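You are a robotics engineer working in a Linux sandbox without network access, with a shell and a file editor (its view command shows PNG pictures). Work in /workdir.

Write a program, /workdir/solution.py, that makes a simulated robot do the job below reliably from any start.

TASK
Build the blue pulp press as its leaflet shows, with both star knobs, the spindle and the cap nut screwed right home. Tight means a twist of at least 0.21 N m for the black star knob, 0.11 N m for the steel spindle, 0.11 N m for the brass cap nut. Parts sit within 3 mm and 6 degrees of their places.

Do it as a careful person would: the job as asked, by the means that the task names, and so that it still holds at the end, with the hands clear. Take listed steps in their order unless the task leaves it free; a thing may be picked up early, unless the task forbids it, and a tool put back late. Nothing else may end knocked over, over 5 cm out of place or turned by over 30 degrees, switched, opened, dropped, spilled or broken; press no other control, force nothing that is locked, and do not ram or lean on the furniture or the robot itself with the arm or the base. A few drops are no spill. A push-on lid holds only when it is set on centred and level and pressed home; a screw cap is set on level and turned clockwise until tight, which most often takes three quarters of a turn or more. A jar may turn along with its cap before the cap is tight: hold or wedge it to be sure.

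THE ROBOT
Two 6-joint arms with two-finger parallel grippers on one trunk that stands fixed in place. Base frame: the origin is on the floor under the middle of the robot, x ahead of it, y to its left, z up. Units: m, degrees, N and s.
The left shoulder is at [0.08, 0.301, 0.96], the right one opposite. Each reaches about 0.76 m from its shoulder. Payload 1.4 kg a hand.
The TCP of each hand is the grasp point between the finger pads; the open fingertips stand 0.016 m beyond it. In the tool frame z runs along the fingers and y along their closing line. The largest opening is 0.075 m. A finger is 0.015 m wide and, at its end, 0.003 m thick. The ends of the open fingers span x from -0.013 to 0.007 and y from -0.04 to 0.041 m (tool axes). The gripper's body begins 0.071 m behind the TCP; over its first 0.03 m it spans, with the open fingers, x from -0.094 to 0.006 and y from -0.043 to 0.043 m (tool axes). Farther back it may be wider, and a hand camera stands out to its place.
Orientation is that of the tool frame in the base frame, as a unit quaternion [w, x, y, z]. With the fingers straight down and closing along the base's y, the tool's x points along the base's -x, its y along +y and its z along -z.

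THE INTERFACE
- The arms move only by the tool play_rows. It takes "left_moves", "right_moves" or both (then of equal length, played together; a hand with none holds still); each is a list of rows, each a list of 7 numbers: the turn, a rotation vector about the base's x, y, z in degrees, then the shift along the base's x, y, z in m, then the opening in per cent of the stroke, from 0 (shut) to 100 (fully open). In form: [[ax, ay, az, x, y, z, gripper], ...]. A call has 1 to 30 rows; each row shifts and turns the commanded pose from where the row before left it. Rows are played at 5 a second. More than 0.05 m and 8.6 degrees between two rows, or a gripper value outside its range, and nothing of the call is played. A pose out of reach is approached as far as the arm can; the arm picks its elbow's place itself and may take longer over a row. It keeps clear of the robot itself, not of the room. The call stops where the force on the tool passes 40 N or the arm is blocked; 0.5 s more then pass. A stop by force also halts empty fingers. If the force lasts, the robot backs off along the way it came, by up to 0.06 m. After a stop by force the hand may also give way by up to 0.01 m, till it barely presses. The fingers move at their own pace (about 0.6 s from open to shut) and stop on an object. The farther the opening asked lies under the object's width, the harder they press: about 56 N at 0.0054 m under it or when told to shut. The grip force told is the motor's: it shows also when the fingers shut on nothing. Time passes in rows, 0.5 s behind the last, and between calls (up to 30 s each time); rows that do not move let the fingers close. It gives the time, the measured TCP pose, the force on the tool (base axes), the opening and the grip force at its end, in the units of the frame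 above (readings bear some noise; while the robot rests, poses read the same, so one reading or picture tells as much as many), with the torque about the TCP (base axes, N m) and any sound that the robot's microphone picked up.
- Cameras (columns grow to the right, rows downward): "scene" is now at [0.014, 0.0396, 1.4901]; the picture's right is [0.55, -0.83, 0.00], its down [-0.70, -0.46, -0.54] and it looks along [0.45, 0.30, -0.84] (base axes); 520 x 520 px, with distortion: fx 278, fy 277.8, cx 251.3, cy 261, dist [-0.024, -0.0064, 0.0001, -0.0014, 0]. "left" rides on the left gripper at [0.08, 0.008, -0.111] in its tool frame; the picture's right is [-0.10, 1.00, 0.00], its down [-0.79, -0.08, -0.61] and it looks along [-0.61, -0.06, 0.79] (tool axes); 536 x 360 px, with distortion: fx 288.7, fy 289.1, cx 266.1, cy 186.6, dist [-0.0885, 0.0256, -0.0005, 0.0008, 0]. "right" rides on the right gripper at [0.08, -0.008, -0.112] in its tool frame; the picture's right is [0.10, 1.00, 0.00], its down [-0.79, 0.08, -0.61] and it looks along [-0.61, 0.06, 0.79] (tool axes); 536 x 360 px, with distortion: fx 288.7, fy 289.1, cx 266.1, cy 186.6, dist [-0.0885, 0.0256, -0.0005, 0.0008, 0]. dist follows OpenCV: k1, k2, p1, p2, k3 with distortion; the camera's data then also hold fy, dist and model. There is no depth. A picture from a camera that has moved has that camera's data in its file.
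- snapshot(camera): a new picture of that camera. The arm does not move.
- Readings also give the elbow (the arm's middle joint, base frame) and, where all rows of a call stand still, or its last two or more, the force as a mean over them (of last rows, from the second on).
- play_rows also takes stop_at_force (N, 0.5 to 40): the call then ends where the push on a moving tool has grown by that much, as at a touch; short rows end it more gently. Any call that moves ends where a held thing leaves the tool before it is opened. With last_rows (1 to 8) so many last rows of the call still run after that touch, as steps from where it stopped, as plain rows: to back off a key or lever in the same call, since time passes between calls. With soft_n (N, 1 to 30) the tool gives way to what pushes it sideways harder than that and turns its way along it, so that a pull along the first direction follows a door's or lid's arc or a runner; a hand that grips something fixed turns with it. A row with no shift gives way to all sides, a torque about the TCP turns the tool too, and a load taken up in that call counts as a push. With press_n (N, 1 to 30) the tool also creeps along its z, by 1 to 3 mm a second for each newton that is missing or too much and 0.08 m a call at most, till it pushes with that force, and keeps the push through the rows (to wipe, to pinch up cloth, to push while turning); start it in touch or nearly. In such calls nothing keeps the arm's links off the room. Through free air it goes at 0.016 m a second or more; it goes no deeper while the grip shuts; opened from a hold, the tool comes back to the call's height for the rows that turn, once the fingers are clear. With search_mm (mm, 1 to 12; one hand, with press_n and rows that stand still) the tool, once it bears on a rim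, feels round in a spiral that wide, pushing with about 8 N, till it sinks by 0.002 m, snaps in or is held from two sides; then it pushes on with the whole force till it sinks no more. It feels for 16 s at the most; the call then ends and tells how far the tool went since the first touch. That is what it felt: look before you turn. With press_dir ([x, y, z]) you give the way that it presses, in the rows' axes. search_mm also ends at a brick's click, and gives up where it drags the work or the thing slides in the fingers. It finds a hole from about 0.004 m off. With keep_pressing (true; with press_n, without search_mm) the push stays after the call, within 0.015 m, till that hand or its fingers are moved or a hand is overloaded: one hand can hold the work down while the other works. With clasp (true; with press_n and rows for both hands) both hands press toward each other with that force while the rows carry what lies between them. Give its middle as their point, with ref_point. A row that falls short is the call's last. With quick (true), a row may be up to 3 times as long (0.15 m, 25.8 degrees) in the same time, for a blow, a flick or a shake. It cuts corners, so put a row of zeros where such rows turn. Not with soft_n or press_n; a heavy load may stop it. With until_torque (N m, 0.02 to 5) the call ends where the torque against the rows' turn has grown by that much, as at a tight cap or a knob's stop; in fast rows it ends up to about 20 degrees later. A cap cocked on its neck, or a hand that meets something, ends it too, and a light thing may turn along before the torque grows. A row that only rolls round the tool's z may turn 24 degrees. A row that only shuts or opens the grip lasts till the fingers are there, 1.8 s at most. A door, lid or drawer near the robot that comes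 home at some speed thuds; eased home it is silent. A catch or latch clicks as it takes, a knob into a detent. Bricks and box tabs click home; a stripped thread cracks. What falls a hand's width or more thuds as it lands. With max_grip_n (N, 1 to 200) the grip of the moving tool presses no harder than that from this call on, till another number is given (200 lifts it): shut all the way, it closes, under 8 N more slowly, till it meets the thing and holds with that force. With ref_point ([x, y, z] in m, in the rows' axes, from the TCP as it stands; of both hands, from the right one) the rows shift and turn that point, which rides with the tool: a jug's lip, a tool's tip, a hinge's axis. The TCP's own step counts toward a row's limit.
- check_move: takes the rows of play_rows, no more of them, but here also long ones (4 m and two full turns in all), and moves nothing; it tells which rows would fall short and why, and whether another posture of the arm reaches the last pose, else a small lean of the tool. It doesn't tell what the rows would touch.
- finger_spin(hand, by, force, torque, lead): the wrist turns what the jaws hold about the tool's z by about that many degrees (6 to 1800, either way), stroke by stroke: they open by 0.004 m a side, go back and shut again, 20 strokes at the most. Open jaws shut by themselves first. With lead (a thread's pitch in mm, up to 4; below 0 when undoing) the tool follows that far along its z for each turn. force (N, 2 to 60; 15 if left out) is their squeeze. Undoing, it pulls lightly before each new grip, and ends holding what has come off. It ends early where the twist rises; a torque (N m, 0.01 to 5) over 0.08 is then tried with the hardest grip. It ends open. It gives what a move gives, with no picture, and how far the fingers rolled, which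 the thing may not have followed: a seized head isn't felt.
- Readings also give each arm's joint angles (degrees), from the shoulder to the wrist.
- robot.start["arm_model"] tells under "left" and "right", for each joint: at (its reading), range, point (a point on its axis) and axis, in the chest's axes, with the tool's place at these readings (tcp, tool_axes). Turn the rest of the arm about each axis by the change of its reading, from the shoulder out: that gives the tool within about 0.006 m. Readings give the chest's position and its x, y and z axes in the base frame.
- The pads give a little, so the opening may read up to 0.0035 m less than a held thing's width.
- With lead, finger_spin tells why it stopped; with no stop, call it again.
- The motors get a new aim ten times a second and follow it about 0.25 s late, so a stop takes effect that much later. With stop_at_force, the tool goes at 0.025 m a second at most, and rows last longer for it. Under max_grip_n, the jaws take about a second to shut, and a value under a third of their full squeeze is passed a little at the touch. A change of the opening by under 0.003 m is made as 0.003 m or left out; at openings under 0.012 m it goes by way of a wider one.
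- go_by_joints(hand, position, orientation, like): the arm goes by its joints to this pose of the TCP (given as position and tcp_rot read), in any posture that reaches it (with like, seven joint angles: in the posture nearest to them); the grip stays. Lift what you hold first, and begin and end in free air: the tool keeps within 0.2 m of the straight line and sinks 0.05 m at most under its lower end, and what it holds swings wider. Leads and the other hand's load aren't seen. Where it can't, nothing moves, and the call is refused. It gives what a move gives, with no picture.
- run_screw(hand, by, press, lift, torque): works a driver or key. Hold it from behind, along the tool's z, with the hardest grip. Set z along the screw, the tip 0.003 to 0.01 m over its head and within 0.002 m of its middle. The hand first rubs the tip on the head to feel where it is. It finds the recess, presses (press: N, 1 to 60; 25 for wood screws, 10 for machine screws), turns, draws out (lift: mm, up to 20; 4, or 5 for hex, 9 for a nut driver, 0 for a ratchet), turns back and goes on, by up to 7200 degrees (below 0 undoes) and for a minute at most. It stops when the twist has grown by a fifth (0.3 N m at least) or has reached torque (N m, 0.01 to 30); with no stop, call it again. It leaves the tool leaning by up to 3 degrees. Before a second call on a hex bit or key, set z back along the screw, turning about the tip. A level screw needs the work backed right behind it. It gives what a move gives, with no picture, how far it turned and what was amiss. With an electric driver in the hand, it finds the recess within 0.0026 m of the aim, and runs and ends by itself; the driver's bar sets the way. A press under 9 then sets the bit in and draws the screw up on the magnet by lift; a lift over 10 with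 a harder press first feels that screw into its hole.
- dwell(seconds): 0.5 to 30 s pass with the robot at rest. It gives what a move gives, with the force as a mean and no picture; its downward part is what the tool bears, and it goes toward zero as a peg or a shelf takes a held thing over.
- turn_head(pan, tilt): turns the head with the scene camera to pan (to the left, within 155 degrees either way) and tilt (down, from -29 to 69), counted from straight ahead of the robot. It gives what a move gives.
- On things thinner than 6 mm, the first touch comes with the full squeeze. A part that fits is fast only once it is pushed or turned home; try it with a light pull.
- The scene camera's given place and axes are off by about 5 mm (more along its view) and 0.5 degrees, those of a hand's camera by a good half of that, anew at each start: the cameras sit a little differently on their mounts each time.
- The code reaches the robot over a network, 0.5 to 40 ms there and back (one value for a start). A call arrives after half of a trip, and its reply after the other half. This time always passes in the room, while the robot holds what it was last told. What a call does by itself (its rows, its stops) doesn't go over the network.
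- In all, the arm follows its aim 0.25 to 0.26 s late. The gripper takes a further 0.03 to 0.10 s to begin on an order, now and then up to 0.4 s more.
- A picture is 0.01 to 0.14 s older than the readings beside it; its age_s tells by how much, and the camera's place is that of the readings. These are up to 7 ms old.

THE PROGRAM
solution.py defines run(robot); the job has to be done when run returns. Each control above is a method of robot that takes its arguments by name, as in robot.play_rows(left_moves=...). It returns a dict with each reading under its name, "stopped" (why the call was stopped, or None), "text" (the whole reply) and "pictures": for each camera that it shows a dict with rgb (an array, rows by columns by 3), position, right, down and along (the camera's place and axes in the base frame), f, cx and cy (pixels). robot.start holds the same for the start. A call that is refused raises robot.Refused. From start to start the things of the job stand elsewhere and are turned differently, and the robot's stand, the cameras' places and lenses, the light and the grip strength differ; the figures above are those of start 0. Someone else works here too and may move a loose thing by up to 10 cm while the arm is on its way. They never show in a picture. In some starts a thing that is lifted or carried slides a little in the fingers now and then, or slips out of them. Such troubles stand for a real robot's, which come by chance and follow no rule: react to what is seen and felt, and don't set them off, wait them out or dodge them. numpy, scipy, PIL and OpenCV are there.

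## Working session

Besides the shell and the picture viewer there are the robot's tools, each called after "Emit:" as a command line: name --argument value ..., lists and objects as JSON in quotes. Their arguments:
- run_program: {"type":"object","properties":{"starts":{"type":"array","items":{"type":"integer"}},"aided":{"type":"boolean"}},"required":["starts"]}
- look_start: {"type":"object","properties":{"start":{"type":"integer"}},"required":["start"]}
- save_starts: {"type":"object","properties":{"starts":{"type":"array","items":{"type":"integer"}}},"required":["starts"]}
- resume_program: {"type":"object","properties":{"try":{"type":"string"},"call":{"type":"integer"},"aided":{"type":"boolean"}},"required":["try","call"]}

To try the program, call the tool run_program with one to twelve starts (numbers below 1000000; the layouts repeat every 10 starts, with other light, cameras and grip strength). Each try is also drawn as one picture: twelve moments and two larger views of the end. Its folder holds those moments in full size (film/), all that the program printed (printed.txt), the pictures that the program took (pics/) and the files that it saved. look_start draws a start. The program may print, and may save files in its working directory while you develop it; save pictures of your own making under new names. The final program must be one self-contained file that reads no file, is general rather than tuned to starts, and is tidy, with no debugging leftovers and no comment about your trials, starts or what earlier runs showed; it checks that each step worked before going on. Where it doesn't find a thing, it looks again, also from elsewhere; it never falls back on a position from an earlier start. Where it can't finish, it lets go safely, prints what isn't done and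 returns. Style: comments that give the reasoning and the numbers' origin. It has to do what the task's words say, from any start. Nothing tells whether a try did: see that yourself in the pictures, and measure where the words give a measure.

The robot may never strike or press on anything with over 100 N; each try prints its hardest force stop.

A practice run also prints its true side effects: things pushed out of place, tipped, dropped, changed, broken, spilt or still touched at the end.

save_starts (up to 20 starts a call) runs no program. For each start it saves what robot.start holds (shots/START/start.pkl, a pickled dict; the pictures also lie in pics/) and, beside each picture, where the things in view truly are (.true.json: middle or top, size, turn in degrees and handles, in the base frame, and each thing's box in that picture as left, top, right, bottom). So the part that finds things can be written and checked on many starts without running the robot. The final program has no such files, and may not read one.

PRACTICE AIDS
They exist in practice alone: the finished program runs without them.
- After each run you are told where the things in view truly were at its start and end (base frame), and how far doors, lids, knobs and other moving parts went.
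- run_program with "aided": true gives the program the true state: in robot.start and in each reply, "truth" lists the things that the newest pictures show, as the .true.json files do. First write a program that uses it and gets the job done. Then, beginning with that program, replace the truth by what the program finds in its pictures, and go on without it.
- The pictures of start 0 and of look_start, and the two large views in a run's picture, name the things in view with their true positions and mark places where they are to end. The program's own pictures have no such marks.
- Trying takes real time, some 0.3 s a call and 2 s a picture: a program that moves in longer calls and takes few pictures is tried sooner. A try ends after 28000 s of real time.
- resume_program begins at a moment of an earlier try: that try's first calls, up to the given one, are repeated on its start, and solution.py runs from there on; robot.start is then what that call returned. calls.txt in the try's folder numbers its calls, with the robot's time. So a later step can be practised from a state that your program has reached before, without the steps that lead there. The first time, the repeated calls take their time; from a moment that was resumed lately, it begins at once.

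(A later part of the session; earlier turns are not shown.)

```bash
cd /workdir && cat src/80_handling.py src/85_screwing.py; cat dev/log.py dev/t_go.py build.py ed.py off.py
```

```text
# ------------------------------------------------------------------- taking and setting down

FAIR = np.array([2.5, 2.5, 3, 1.2 * MM, 1.2 * MM, 3 * MM])      # near enough for open fingers


def top(thing):
    return carried(thing.T, thing.shape.skin)[:, 2].max()


def height(thing, seat):
    return carried(inverse(seat.T), thing.T[:3, 3])[2]


def slack(part):
    """How well a part is lined up before it goes in. The yoke's eyes are 75 mm from its
    middle, so that 0.4 degrees of turn use up half of their play."""
    twist = {0: 8, 1: 2, 2: 0.4}[part.turns]
    return np.array([2, 2, twist, 0.45 * part.play * MM, 0.45 * part.play * MM, 2.5 * MM])


class Handling(Planner):

    def press(self):
        return [t for t in self.things if self.base in t.chain()]

    def eye_on(self, arm, thing, reach):
        """Finds, in a new picture, where a thing and its neighbours are from the hand.
        Returns the share of the thing's edges that it shows."""
        view = self.look(arm)
        others = [t for t in self.things if t is not thing and t.name not in ("leaflet", "spindle")
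                  and norm(t.T[:3, 3] - thing.T[:3, 3]) < 0.2 + t.shape.radius]
        hunt([view], self.press() if thing.parent else [thing], self.things, arm.hand,
             twist_grid(*[(sliding(axis, 1.5), reach) for axis in view.camera.T[:3, :2].T]))
        freedom = {t: spread((0, 0, 1), (2, 2, 0)) for t in others if t not in self.press()}
        freedom[arm.hand] = spread(0.4, 3)
        freedom[thing] = spread((0, 0, 5), (0.5, 0.5, 2) if thing.parent else (3, 3, 0))
        if thing.name == "knob":
            hunt([view], [thing], self.things, thing, twist_grid((turning(thing.T[:3, 2], 6), 6)))
        found = fit([view], [thing] + others, self.things, freedom, (6, 6, 4, 4, 3, 2, 2))[0]
        arm.believe()
        self.note("eye", view, others + [thing], found[thing])
        return found[thing]

    def surround(self, arm, thing, grasp, spin, spare):
        """Brings the open fingers down round a thing, along the plane of their pads."""
        def tool(rise):
            T = thing.T @ grasp.tool(spin)
            up = UP - T[2, 1] * T[:3, 1]
            return shift(*(rise * up / up[2])) @ T

        clear = max(top(thing) - carried(tool(0), PINCH)[2] + 0.018, 0.02)   # tips over its top
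        arm.asked = grasp.gape(spare)
        self.travel(arm, arm.joints(tool(min(clear + 0.03, 0.07))))
        if self.eye_on(arm, thing, 6) < 0.3:
            raise Lost(thing, f"the {thing.name} is not where it was")
        arm.move(arm.line(tool(clear)), 0.5)
        if self.eye_on(arm, thing, 2) < 0.3:
            raise Lost(thing, f"the {thing.name} is not where it was")
        arm.trim(tool(clear), FAIR * [1, 1, 1, 1.5, 1.5, 2], PINCH, 5)
        arm.move(arm.line(tool(2 * MM)), 0.25)
        arm.trim(tool(0.5 * MM), np.r_[FAIR[:5], 1.2 * MM], PINCH, 6)

    def take(self, thing, carry):
        arm, grasp = carry.arm, carry.grasp
        self.surround(arm, thing, grasp, carry.spin, 0.018)
        arm.grip(0, PARTS[thing.name].squeeze)
        self.note("grip", gap(thing.T @ grasp.tool(carry.spin), arm.hand.T), arm.opening)
        if abs(arm.opening - (grasp.width - MM)) > 4 * MM:
            raise Lost(thing, f"the fingers missed the {thing.name}")
        thing.attach(arm.hand)
        arm.held = thing
        # The pads have centred it and set it square to themselves.
        planned, y = inverse(grasp.tool(carry.spin)), np.array([0, 1, 0])
        pivot = shift(*carried(inverse(planned), PINCH))
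        off, axis = gap(planned @ pivot, thing.local @ pivot), planned[:3, 2] * (1 - y)
        off = np.r_[off[:3] * y + (off[:3] @ axis) * axis, off[3:] * (1 - y)]
        thing.local = nudged(planned @ pivot, off) @ inverse(pivot)
        arm.move(arm.line(shift(z=0.05) @ arm.hand.T), 0.4)
        self.check_hold(arm)

    def slip(self, arm, mm, degrees):
        """The freedom of a part between the pads: it may slide along them and swing about
        the closing line."""
        thing, (x, y, z) = arm.held, arm.hand.T[:3, :3].T
        pinch = carried(arm.hand.T, PINCH) - thing.T[:3, 3]
        spun = {"knob": 10, "dish": 2, "yoke": 1}.get(thing.name, 0)
        return np.array([sliding(x, mm), sliding(z, mm), turning(y, degrees, pinch),
                         sliding(y, 1 if thing.name == "knob" else 0.4), turning(x, 0.3, pinch),
                         turning(z, 0.3, pinch), turning(thing.T[:3, 2], spun)]).T

    def check_hold(self, arm):
        """Measures how the part lies in the fingers."""
        thing, view = arm.held, self.look(arm)
        A = self.slip(arm, 1, 1.5).T
        hunt([view], [thing], [thing], thing, twist_grid(
            (A[0], 4), (A[1], 3), (A[2], 3), (A[6], 3 * (thing.name == "knob"))))
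        found = fit([view], [thing], [thing], {thing: self.slip(arm, 1.5, 2)}, (6, 4, 4, 3, 2, 2))[0]
        self.note("hold", view, thing, found[thing])
        if found[thing] < 0.25:
            raise Mishap(f"the {thing.name} is not seen in the hand")

    def post_watcher(self, arm, point):
        """A hand's camera looks along its fingers and can't tell depth; so the other hand
        watches from the side. Returns the arms that have a view."""
        watcher, thing = self.other(arm), arm.held
        watcher.asked = WIDEST
        Q, cameras = self.vantages(watcher, point, 0.15, 0.36, 30000)
        eyes, own = cameras[:, :3, 3], carried(arm.hand.T, arm.mount[:3, 3]) - point
        skin = carried(thing.T, thing.shape.skin)
        P = np.r_[skin[::1 + len(skin) // 20], point + Tube.ring(0.02, 0)[0][::6]]
        hands, balls = self.in_the_way(watcher)
        known = [t for t in self.things if t is not thing] + [hands[1 + self.arms.index(arm)]]
        merit = self.share_in_view(watcher, cameras, P) ** 2 / norm(eyes - point)
        merit *= 0.1 + np.abs(np.sin(np.radians(bearing(eyes - point) - bearing(own))))
        best = np.argsort(-merit)[:60]
        merit = [merit[k] * in_sight(P, eyes[k], known, balls).mean() ** 2 for k in best]
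        for k in best[np.argsort(merit)[::-1][:3]]:
            if self.travel(watcher, Q[k], insist=False):
                return [arm, watcher]
        return [arm]

    def sight_press(self, arms, thing, freedom, reach):
        """Fits the hands and one part against the press, in new pictures. Returns the shares
        of the edges found of the press and of that part."""
        views = [self.look(arm) for arm in arms]
        press = [t for t in self.press() if t is not thing]
        for view in views if reach else ():
            hunt([view], press, self.things, view.camera.parent, twist_grid(
                *[(sliding(axis, 1.2), reach) for axis in view.camera.T[:3, :2].T]))
        free = {arm.hand: spread(0.4, 3) if reach else spread(0.2, 1.5) for arm in arms}
        free.update({t: spread((0, 0, 0.3), (0.3, 0.3, 0.3)) for t in press if t is not self.base})
        found, in_view, _ = fit(views, press + [thing], self.things, {**free, thing: freedom},
                                (6, 6, 4, 4, 3, 3, 2, 2))
        for arm in arms:
            arm.believe()
        of_press = np.average([found[t] for t in press], weights=[in_view[t] for t in press])
        self.note("sight", views, press + [thing], (of_press, found[thing]))
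        return of_press, found[thing]

    def sight_hold(self, arms, reach=0):
        thing = arms[0].held
        of_press, of_part = self.sight_press(arms, thing, self.slip(arms[0], 1.5, 2), reach)
        if of_press < 0.35:
            raise Lost(self.base, "the press is not where it was")
        if of_part < 0.35:
            self.check_hold(arms[0])

    def placing(self, carry, place):
        """The tool's pose that has the held part so high over a place, as it now lies in the
        fingers."""
        thing, turns = carry.arm.held, PARTS[carry.arm.held.name].turns
        turned = bearing((carry.grasp.tool(carry.spin_there) @ thing.local)[:3, 0])
        turned -= wrapped(turned, 360 / turns) if turns else 0
        return lambda rise: shift(z=rise) @ place.T @ turn("z", turned) @ inverse(thing.local)

    def set_down(self, carry):
        """Puts the held part on the table, aiming 5 mm under it to be sure of the touch."""
        arm, tool = carry.arm, self.placing(carry, Frame(carry.stop))
        self.travel(arm, arm.joints(tool(0.04)))
        arm.move(arm.line(tool(0.008)), 0.3)
        arm.trim(tool(0.008), FAIR * [1, 1, 3, 3, 3, 1], PINCH, 4)
        arm.sink(0.013, PINCH)
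        thing = self.release(arm, None, 0.04)
        thing.T = carry.stop @ turn("z", bearing((inverse(carry.stop) @ thing.T)[:3, 0]))

    def enter(self, arms, tool, seat):
        """Lines the held part up over its place and lowers it till its host guides it."""
        arm, thing = arms[0], arms[0].held
        part, hover = PARTS[thing.name], 4 * MM
        entry, free = part.entry * MM, (part.entry - part.thread) * MM
        aside = np.zeros(3)
        for _ in range(7):
            def poised():
                q = arm.joints(shift(*aside) @ tool(entry))
                return arm.pose(arm.sunk(q, -hover, thing.local[:3, 3]))

            for _ in range(3):
                if norm(gap(arm.hand.T, poised())[3:]) > 4 * MM:
                    arm.move([arm.joints(poised())], 0.15)
                left = arm.trim(poised(), slack(part), thing.local[:3, 3])
                self.sight_hold(arms)
                miss = gap(thing.T, poised() @ thing.local)
                self.note("miss", miss, left)
                if np.abs(miss / slack(part)).max() < 1.4:
                    break
            over = height(thing, seat) - entry
            arm.sink(over + min(free + MM, 7 * MM), thing.local[:3, 3])
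            depth = entry - height(thing, seat)
            self.note("depth", depth, gap(thing.T, seat.T))
            if depth > min(free - 1.5 * MM, 3.5 * MM):
                return
            arm.move([arm.sunk(arm.q, -hover - depth - 2 * MM, thing.local[:3, 3])], 0.15, free=False)
            # Should the pictures mislead, the next try is a little to one side.
            aside = np.r_[unit(self.dice.normal(size=2)), 0] * 0.6 * part.play * MM
        raise Mishap(f"the {thing.name} won't go in")

    def insert(self, carry, seat):
        arm, thing = carry.arm, carry.arm.held
        part, tool = PARTS[thing.name], self.placing(carry, seat)
        entry, rest = part.entry * MM, part.thread * MM
        self.travel(arm, arm.joints(tool(entry + 0.03)))
        arm.move(arm.line(tool(entry + 0.014)), 0.3)
        arms = self.post_watcher(arm, carried(seat.T, [0, 0, entry]))
        self.sight_hold(arms, 6)
        self.enter(arms, tool, seat)
        if height(thing, seat) > rest + 4 * MM:
            arm.move(arm.line(tool(rest + 2 * MM)), 0.2, free=False)
        # Its guide leaves it some play, and the plays of a stack add up: so centre it.
        centred = tool(height(thing, seat))
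        arm.trim(centred, FAIR * [1, 1, 1, 0.7, 0.7, 1], thing.local[:3, 3], 4)
        arm.sink(max(height(thing, seat) - rest, 0) + 2 * MM, thing.local[:3, 3])
        self.note("seat", gap(thing.T, seat.T))
        self.release(arm, self.base, np.clip(entry + 0.03, 0.04, 0.07))
        self.check_seat(arms, thing, seat, rest)

    def check_seat(self, arms, thing, seat, rise):
        """Makes sure that a part sits `rise` over its seat, with a margin on what the task allows."""
        spin = bearing((inverse(seat.T) @ thing.T)[:3, 0])
        thing.T = seat.T @ shift(z=rise) @ turn("z", spin)
        found = self.sight_press(arms, thing, spread((1.5, 1.5, 3), (1.5, 1.5, 2)), 2)[1]
        off, turns = gap(seat.T @ shift(z=rise), thing.T), PARTS[thing.name].turns
        spin = bearing((inverse(seat.T) @ thing.T)[:3, 0])
        self.note("set", thing.name, off[3:] * 1e3, lean(thing.T), spin, found)
        if found < 0.3:
            raise Lost(thing, f"the {thing.name} is not seen in its place")
        if (norm(off[3:5]) > 2.3 * MM or abs(off[5]) > (2 + 3 * (rise > 0)) * MM or lean(thing.T) > 4
                or turns and abs(wrapped(spin, 360 / turns)) > 4.5):
            raise Mishap(f"the {thing.name} sits askew")
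        thing.T = seat.T @ shift(*inverse(seat.T)[:3, :3] @ off[3:] * [1, 1, rise > 0]) @ shift(z=rise) @ turn("z", spin)

    def release(self, arm, parent, rise):
        thing = arm.held
        arm.relax()
        arm.grip(arm.opening + 0.01)
        arm.held = None
        thing.attach(parent)
        arm.move(arm.line(shift(z=rise) @ arm.hand.T), 0.3)
        return thing

    def note(self, *what):
        pass


# ------------------------------------------------------------------------------ screwing
# The tilted hand swings round the part's axis, lets go, swings back and grips again.

class Screwing(Handling):

    def screw(self, thing, seat):
        part = PARTS[thing.name]
        arm, grasp, spins = self.plan_strokes(thing, seat)
        self.park(self.other(arm))
        facing = lambda: bearing((inverse(seat.T) @ thing.T)[:3, 0])
        self.surround(arm, thing, grasp, spins[0] - facing(), 0.014)
        arc, bias = spins[0] - spins[-1], np.zeros(6)
        drop = part.pitch * MM * arc / 360

        def path(start, end):
            axis = pose(seat.T[:3, :3], thing.T[:3, 3])
            return arm.joints(axis @ shift(z=np.linspace(start, end, len(spins))) @ grasp.tool(spins))

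        for stroke in range(int((part.thread / part.pitch + 3) * 360 / arc)):
            arm.grip(0, 15)
            Q = path(0, -drop)
            stopped = arm.move(Q, 1.2, False, 0, np.array([0, 0, 0, 0, 0, -2.0]), until_torque=0.15)
            self.note("stroke", stroke, stopped, gap(arm.hand.T, arm.pose(Q[-1])), arm.opening, height(thing, seat))
            if stopped:
                return arm, grasp, spins, path
            thing.T = thing.T @ shift(z=-drop) @ turn("z", -arc)
            arm.grip(grasp.gape(0.014))
            Q = path(0, 0)[::-1]
            arm.move(Q + np.outer(np.linspace(0, 1, len(Q)), bias), 1.2, False, 1)
            bias += 0.5 * (Q[-1] - arm.q).clip(-1, 1)
            self.note("back", gap(arm.hand.T, arm.pose(Q[-1])))
            if stroke % 3 == 0:
                self.eye_on(arm, thing, 1)
                Q = path(0, 0)[::-1]
            if np.abs(gap(arm.hand.T, arm.pose(Q[-1])) / FAIR).max() > 2.2:
                arm.trim(arm.pose(Q[-1]), FAIR * [1, 1, 2, 1.6, 1.6, 0.6], PINCH, 4)
        return arm, grasp, spins, path
import pickle, time, traceback
np.set_printoptions(suppress=True,precision=2,linewidth=170)
class Tap:
    def __init__(s,robot):
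        s.r=robot;s.start=robot.start;s.Refused=robot.Refused;s.calls=[];s.truth={};s.last=robot.start;s.t0=time.time();s.note(robot.start)
    def note(s,r):
        T=r.get('truth') or []
        s.now=T
        for t in T: s.truth[(t['name'],tuple(np.round(t['centre'],3)))]=t
    def __getattr__(s,n):
        if n.startswith('__'): raise AttributeError(n)
        f=getattr(s.r,n)
        def g(**k):
            r=f(**k);s.note(r)
            if 't' in r and 'left_position' in r:s.last=r
            s.calls.append((n,k,{a:b for a,b in r.items() if a not in('pictures',)}));return r
        return g
    def __reduce__(s): return (dict,())
MOVES=[]
_move=Arm.move
def move(self,corners,pace=1.0,free=True,**k):
    q0=self.q.copy();_move(self,corners,pace,free,**k)
    MOVES.append(dict(arm=self.name,q0=q0,goal=np.array(corners[-1]),q=self.q.copy(),aim=self.aim.copy(),read=self.reading.copy(),way=self.way.copy(),free=free,held=self.held and self.held.name,rest=k.get('rest',3),pace=pace))
Arm.move=move
def _gs(s): return {k:v for k,v in s.__dict__.items() if k!='slope'}
def _ss(s,d): s.__dict__.update(d);s.slope=slopes(s.rgb)
View.__getstate__=_gs;View.__setstate__=_ss
class Pk(pickle.Pickler):
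    def persistent_id(s,o):
        if isinstance(o,Shape):
            for k,v in SHAPES.items():
                if v is o:return 'S'+k
        if o is TRUNK:return 'T'
        if isinstance(o,Tap):return 'R'
    def reducer_override(s,o):
        if isinstance(o,type) and o.__name__ in globals() and globals()[o.__name__] is o and o.__module__==Shape.__module__: return (eval,("__import__('builtins').SOL['%s']"%o.__name__,))
        return NotImplemented
import builtins;builtins.SOL=globals()
def dump(o,f):
    with open(f,'wb') as h: Pk(h).dump(o)
LOGF=open('dev.txt','w')
def say(*a): print(*a,file=LOGF,flush=True)
import os
os.makedirs('my',exist_ok=True)
def overlay(v,subjects,things,sc=2,gamma=0.8):
    im=cv2.resize((255*(v.rgb/255.)**gamma).astype(np.uint8),None,fx=sc,fy=sc,interpolation=cv2.INTER_CUBIC)
    for t in subjects:
        P,uv,n,sh=v.edges(t,things)
        if not len(P):continue
        d,w=v.match(uv,n,2)
        for p,ok in zip(uv,(abs(d)<1)&(w>0.1)):
            x,y=((p+.5)*sc-.5).round().astype(int);im[y:y+2,x:x+2]=(0,255,0) if ok else (255,0,0)
    return im
NOTE=[0]
def fmt(x):
    if isinstance(x,np.ndarray) and x.shape==(6,): return str((x*[1,1,1,1e3,1e3,1e3]).round(1))
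    if isinstance(x,(float,np.floating)): return '%.4f'%x if abs(x)<.1 else '%.2f'%x
    if isinstance(x,(tuple,list)): return ' '.join(map(fmt,x))
    return str(x)
def note(s,kind,*a):
    if a and (isinstance(a[0],View) or isinstance(a[0],list) and isinstance(a[0][0],View)):
        V=a[0] if isinstance(a[0],list) else [a[0]];S=a[1] if isinstance(a[1],list) else [a[1]];NOTE[0]+=1
        for i,v in enumerate(V): cv2.imwrite('my/%03d_%d.jpg'%(NOTE[0],i),overlay(v,S,s.things)[:,:,::-1])
        dump(dict(kind=kind,views=V,subjects=S,things=s.things,truth=s.robot.now,arms=s.arms),'my/%03d.pkl'%NOTE[0])
        a=('#%d'%NOTE[0],)+a[2:]
        if S[-1].parent in [x.hand for x in s.arms]: a+=('inhand',(carried(S[-1].local,[0,0,PARTS[S[-1].name].pinch*MM])*1e3).round(1),np.degrees(np.arctan2(-S[-1].local[0,2],-S[-1].local[2,2])).round(1))
    say('[%d]'%(len(s.robot.calls)+s.robot.base),kind,fmt(a))
Handling.note=note
Tap.base=0
_trim=Arm.trim
def trim(s,goal,slack,point=np.zeros(3),**k):
    o=[];p=s.play
    def play(*a,**k):
        p(*a,**k);o.append((gap(s.hand.T@shift(*point),goal@shift(*point))[3:]*1e3).round(1).tolist())
    o.append((gap(s.hand.T@shift(*point),goal@shift(*point))[3:]*1e3).round(1).tolist())
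    s.play=play
    try: r=_trim(s,goal,slack,point,**k)
    finally: del s.play
    say('   trim',str(o[:-1]).replace(' ','').replace('],[',' '),'rot',gap(s.hand.T,goal)[:3].round(1));return r
Arm.trim=trim
def checkpoint(s,tag):
    n=len(s.robot.calls)+s.robot.base;dump(s,'my/at%d.pkl'%n);say('== checkpoint',tag,n,'t',s.robot.last['t'])
class Up(pickle.Unpickler):
    def persistent_load(s,k): return SHAPES[k[1:]] if k[0]=='S' else TRUNK if k=='T' else s.R
def restore(R,f):
    u=Up(open(f,'rb'));u.R=R;R.base=int(f.split('/at')[1][:-4]);return u.load()
def truth_of(s,name):
    return [(t['centre'],t.get('yaw'),t.get('tilt')) for t in s.robot.now if t['name'].endswith(name)]
def run(robot):
    R=Tap(robot)
    import io,contextlib
    if robot.start['t']>1: s=restore(R,open('/workdir/resume.txt').read().strip())
    else:
        s=Handling(R)
        with contextlib.redirect_stdout(io.StringIO()): V=s.survey()
        dump(dict(s=s,V=V,truth=list(R.truth.values()),moves=MOVES),'log.pkl')
        checkpoint(s,'survey')
    done={t.name:t for t in s.things if s.base in t.chain()}
    try:
      for name in('cup','dish','disc','basket','ram','pillar','yoke'):
        part=PARTS[name]
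        for loc in part.seats[sum(t.name==name and t.parent is s.base for t in s.things):]:
            thing=[t for t in s.things if t.name==name and t.parent is None][0];seat=Frame(loc,done[part.host])
            arm,tool=s.fit_part(thing,seat)
            if s.height(thing,seat.T)>2*MM: arm.move(arm.line(tool(-1*MM)),0.2,free=False)
            s.note('seat',gap(thing.T,seat.T))
            spin=bearing((inverse(seat.T)@thing.T)[:3,0])
            s.release(arm,s.base,0.045 if name!='pillar' else .08)
            thing.T=seat.T@turn('z',spin);done[name]=thing
            v=s.look(arm);press=[t for t in s.things if s.base in t.chain()]
            f=fit([v],press,s.things,{arm.hand:spread(.3,2),thing:spread((0,0,2),(1,1,1))})[0]
            s.note('set',v,press,f[thing],gap(seat.T,thing.T),truth_of(s,name))
            checkpoint(s,name)
    except Exception: say(traceback.format_exc())
"""build.py [dev file ...]: joins src/ (and dev files) into solution.py"""
import glob,sys,os
def source(): return ''.join(open(f).read() for f in sorted(glob.glob('/workdir/src/*.py')))
if __name__=='__main__':
    s=source()+''.join('\n\n'+open(f).read() for f in sys.argv[1:])
    compile(s,'solution.py','exec');open('/workdir/solution.py','w').write(s);print(len(s.split('\n')),'lines')
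def sub(f,a,b,n=1):
    import glob
    f=glob.glob('/workdir/src/'+f+'*')[0] if f[0].isdigit() else '/workdir/'+f
    s=open(f).read();assert s.count(a)==n,(f,a,s.count(a));open(f,'w').write(s.replace(a,b))
"""offline helpers: from off import *"""
import sys,types,pickle,json,glob,time,os
import build
_m=types.ModuleType('solution');sys.modules['solution']=_m
open('/tmp/joined.py','w').write(build.source())
exec(compile(build.source(),'/tmp/joined.py','exec'),_m.__dict__)
globals().update({k:v for k,v in _m.__dict__.items() if not k.startswith('__')})
from sheet import sheet,crop
np.set_printoptions(suppress=True,precision=2,linewidth=170)
class Still:
    def __init__(s,n): s.start=pickle.load(open(f'/workdir/shots/{n}/start.pkl','rb'))
    def snapshot(s,camera): return s.start
def true_things(T):
    out=[]
    for t in T:
        n=t['name'].split()[-1]
        if n not in SHAPES: continue
        c=np.array(t['centre']);Y=turn('z',t.get('yaw',0)+0.)
        if n=='spindle' and t.get('tilt',0)>30: P=shift(*c)@Y@turn('y',-t['tilt'])@at(z=-43)
        else:
            z=t['foot_top_z'][0] if 'foot_top_z' in t else c[2]-SHAPES[n].centre[2]
            P=shift(c[0],c[1],z)@Y@at(y={'base':29.5,'dish':14}.get(n,0))
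        out.append(Thing(n,SHAPES[n],P))
    return out
def shot_truth(n):
    th={}
    for c in ['scene','left','right']:
        for t in json.load(open(f'/workdir/shots/{n}/pics/000_{c}.true.json'))['things']: th[(t['name'],tuple(t['centre']))]=t
    return list(th.values())
def overlay(v,subjects,things,sc=2,gamma=0.75,box=None):
    im=cv2.resize((255*(v.rgb/255.)**gamma).astype(np.uint8),None,fx=sc,fy=sc,interpolation=cv2.INTER_CUBIC)
    for t in subjects:
        P,uv,n,sh=v.edges(t,things)
        if not len(P):continue
        d,w=v.match(uv,n,2)
        for p,ok in zip(uv,(abs(d)<1)&(w>0.1)):
            x,y=((p+.5)*sc-.5).round().astype(int);im[y:y+1+(sc>2),x:x+1+(sc>2)]=(0,255,0) if ok else (255,0,0)
    if box is not None:
        c=((v.project(box[0])+.5)*sc).astype(int);h=int(box[1]*sc);im=cv2.getRectSubPix(im,(2*h,2*h),(float(c[0]),float(c[1])))
    return im
import builtins;builtins.SOL=_m.__dict__
def _ss(s,d): s.__dict__.update(d);s.slope=slopes(s.rgb)
View.__setstate__=_ss
class Up(pickle.Unpickler):
    def persistent_load(s,k): return SHAPES[k[1:]] if k[0]=='S' else TRUNK if k=='T' else None
def load(f): return Up(open(f,'rb')).load()
```

```bash
cd /workdir && ls runs shots | tr '\n' ' '; cat d9.py d2.py s2.py v.py; nproc; free -g
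```

```text
runs: 002_start1 003_start4 004_start0 005_start0 005_start5 006_start1 007_start4 008_start4 009_start0 009_start1 009_start2 009_start6 010_start0 010_start1 010_start2 010_start3 010_start4 010_start5 010_start6 010_start7 010_start8 010_start9 011_start10 011_start12 011_start17 011_start18 011_start19 012_start11 012_start4 013_start4 014_start10 014_start17 015_start17 016_start17 017_start17 018_start17  shots: 0 1 10 11 12 13 14 15 16 17 18 19 2 3 4 5 6 7 8 9 from d2 import *
import io,contextlib
ims=[]
for f in sys.argv[1:]:
    L=load(f+'/log.pkl');s=L['s'];V=L['V'];th=truth(L,f)
    fit([V[0]],[s.base],[s.base],{s.head:spread(0.5,5)})
    t0=time.time();o=io.StringIO()
    with contextlib.redirect_stdout(o): s.find_parts(V)
    print(f,o.getvalue().replace('\n',' ').replace('np.float64(','').replace(')','').replace('0.','.').replace(',',''),round(time.time()-t0))
    print('   off:',[(t.name,round(d)) for t in th for d in[min([norm(carried(u.T,u.shape.centre)-carried(t.T,t.shape.centre))*1e3 for u in s.things if u.name==t.name]+[999])] if d>5])
    im=overlay(V[0],s.things,s.things,2);uv=(V[0].project(s.clutter.data)*2).astype(int).clip(0,1039)[::3];im[uv[:,1],uv[:,0]]=(255,0,255);c=(V[0].project(s.base.T[:3,3])*2).astype(int)
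    ims.append(cv2.getRectSubPix(im,(640,330),(float(c[0]-30),float(c[1]))))
sheet(ims,None,2)
from off import *
from c3 import BASE
import sys
LYING=at(z=14.5)@turn('y',90)@at(z=-44)
YAWS=dict(knob=range(0,72,12),dish=range(0,360,10),yoke=range(0,180,5),holder=range(0,360,5),spindle=range(0,360,6))
def truth(L,f):
    s=L['s'];th=true_things(L['truth']);n=int(f.split('start')[1])%10
    TB=shift(*BASE[n][:2],.74)@turn('z',BASE[n][2]+0.)@at(y=29.5)
    M=s.base.T@inverse(TB)
    th=[t for t in th if t.name!='base']
    for t in th:t.T=M@t.T
    return th
if __name__=='__main__':
  for f in sys.argv[1:]:
    L=load(f+'/log.pkl');s=L['s'];V=L['V'];th=truth(L,f)
    fit([V[0]],[s.base],[s.base],{s.head:spread(0.5,5)})
    t0=time.time()
    ch=Chart(V,s.base.T@shift(0,-0.0),(1.1,0.6))
    print(f)
    for name in os.environ.get('N',','.join(MADE_OF)).split(','):
        if name=='base':continue
        C=ch.candidates(name,LYING if name=='spindle' else np.eye(4),YAWS.get(name,[0]),8)
        tt=[t for t in th if t.name==name]
        d=[min([norm(carried(T,SHAPES[name].centre)-carried(t.T,t.shape.centre))*1e3 for t in tt]+[999]) for T in C]
        print('  ',name,len(tt),np.array(d).round().astype(int),np.array(ch.merits),round(time.time()-t0,1));ch.merits=[]


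from d2 import *
import io,contextlib
def tensor(v):
    gx,gy=v.slope
    xx,yy,xy=(cv2.GaussianBlur((a*b).sum(2),(0,0),0.8) for a,b in((gx,gx),(gy,gy),(gx,gy)))
    return np.dstack([xx-yy,2*xy,xx+yy])/2
W=float(os.environ.get('W',.5));EP=float(os.environ.get('EP',.04))
PR=np.array([(z,y,.7,.7) for z in range(4,34,7) for y in(-4,4)]+[(44,y,1,-.5) for y in(-13,-7,0,7,13)]+[(z,y,0,1) for z in(36,52) for y in(-10,10)]+[(z,y,1,-1) for z in(59,64,69) for y in(-3,3)]+[(81,0,1,0),(86,0,0,1),(0,0,0,1)]
  +[(z,y,-W,-W) for z in(6,16,26,62,70,80) for y in(-13,13)]+[(z,y,-W,-W) for z,y in((-7,0),(-6,0),(93,0),(92,0),(44,21),(44,-21))],float)
def merit(ch,T):
    tot=0;ws=.3
    for v,op in zip(ch.views,ch.open):
        c=carried(T[len(T)//2],[0,0,.044])
        if not v.shows(c[None],[]).all():continue
        if not hasattr(v,'tx'):v.tx=tensor(v)
        P=carried(T,np.c_[0*PR[:,:2],PR[:,0]*MM]);ax=T[:,None,:3,2]
        side=unit(np.cross(ax,P-v.eye));uv=v.project(P+side*PR[:,1:2]*MM)
        e=v.project(carried(T,[[0,0,0],[0,0,.086]]));d=e[:,1]-e[:,0];a=np.radians(2*bearing(d))[:,None]
        t=sampled(v.tx,uv);w=sampled(op,uv)*(norm(d)[:,None]/60)**2
        o=t[...,0]*np.cos(a)+t[...,1]*np.sin(a);L,R=t[...,2]-o,t[...,2]+o;val=L/(L+EP**2)*PR[:,2]+R/(R+EP**2)*PR[:,3]
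        tot=tot+(val*w).mean(1);ws=ws+w.mean(1)
    return tot/ws+np.zeros(len(T))
def refine(ch,T):
    c=carried(T,[0,0,.044]);y0=bearing(T[:3,2])
    x,y,w,z=grid(np.arange(-21,22,3.),np.arange(-21,22,3.),np.r_[-24:25:6,156:205:6],[0,7.5])
    for k in range(2):
        TT=shift(c[0]+x*MM,c[1]+y*MM,ch.origin[2,3]+z*MM)@turn('z',y0+w)@LYING
        m=merit(ch,TT);i=m.argmax();T=TT[i];c=carried(T,[0,0,.044]);y0=bearing(T[:3,2])
        if k==0:flip=m[np.abs(wrapped(w-w[i]))>90].max()
        x,y,w,z=grid(np.arange(-3,3.1,1),np.arange(-3,3.1,1),np.arange(-6,7,2.),[0,7.5])
    return m[i],flip,T
ims=[]
for f in sys.argv[1:]:
    if not os.path.exists(f+'/log.pkl'):continue
    L=load(f+'/log.pkl');s=L['s'];V=L['V'];th=truth(L,f)
    sp=[t for t in th if t.name=='spindle'][0];c=carried(sp.T,sp.shape.centre)
    if not os.path.exists(f+'/th.pkl'):
        fit([V[0]],[s.base],[s.base],{s.head:spread(0.5,5)});s.things=[s.base]
        with contextlib.redirect_stdout(io.StringIO()): s.find_parts(V)
        pickle.dump([(t.name,t.T) for t in s.things if t.name!='spindle'],open(f+'/th.pkl','wb'))
    s.things=[Thing(n,SHAPES[n],T) for n,T in pickle.load(open(f+'/th.pkl','rb'))]
    if os.environ.get('PV'):[s.place_view(v) for v in V[-4:]]
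    ch=s.chart(V,s.base.T,(.9,.48));t0=time.time();o=[]
    for T in ch.candidates('spindle',LYING,range(0,180,6),6):
        m,fl,T=refine(ch,T);o.append((m,fl,norm((carried(T,sp.shape.centre)-c)[:2])*1e3,wrapped(bearing(T[:3,2])-bearing(sp.T[:3,2])),(T[2,3]-s.table)*1e3))
    print(f[-7:],' | '.join('%.2f/%.2f %dmm %d° z%d'%x for x in sorted(o,reverse=True)[:4]),round(time.time()-t0))
"""v.py rundir id[:i] ... [-c cols] [-z]: sheet of noted overlays, cropped round the subject"""
import sys
from off import *
a=sys.argv[1:];d=glob.glob('runs/'+a[0])[0];ims=[];lab=[];H=int(os.environ.get('H',90));sc=int(os.environ.get('S',2))
for k in a[1:]:
    n=int(k.split(':')[0]);N=load(d+'/my/%03d.pkl'%n);t=N['subjects'][-1]
    for i,v in enumerate(N['views']):
        if ':' in k and int(k.split(':')[1])!=i:continue
        ims.append(overlay(v,[] if os.environ.get('RAW') else N['subjects'],N['things'],sc,0.8,(carried(t.T,t.shape.centre),H) if H else None));lab.append('%d:%d %s'%(n,i,N['kind']))
sheet(ims,lab,int(os.environ.get('C',min(len(ims),4))))
2
               total        used        free      shared  buff/cache   available
Mem:               3           0           3           0           0           3
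Swap:              0           0           0
```

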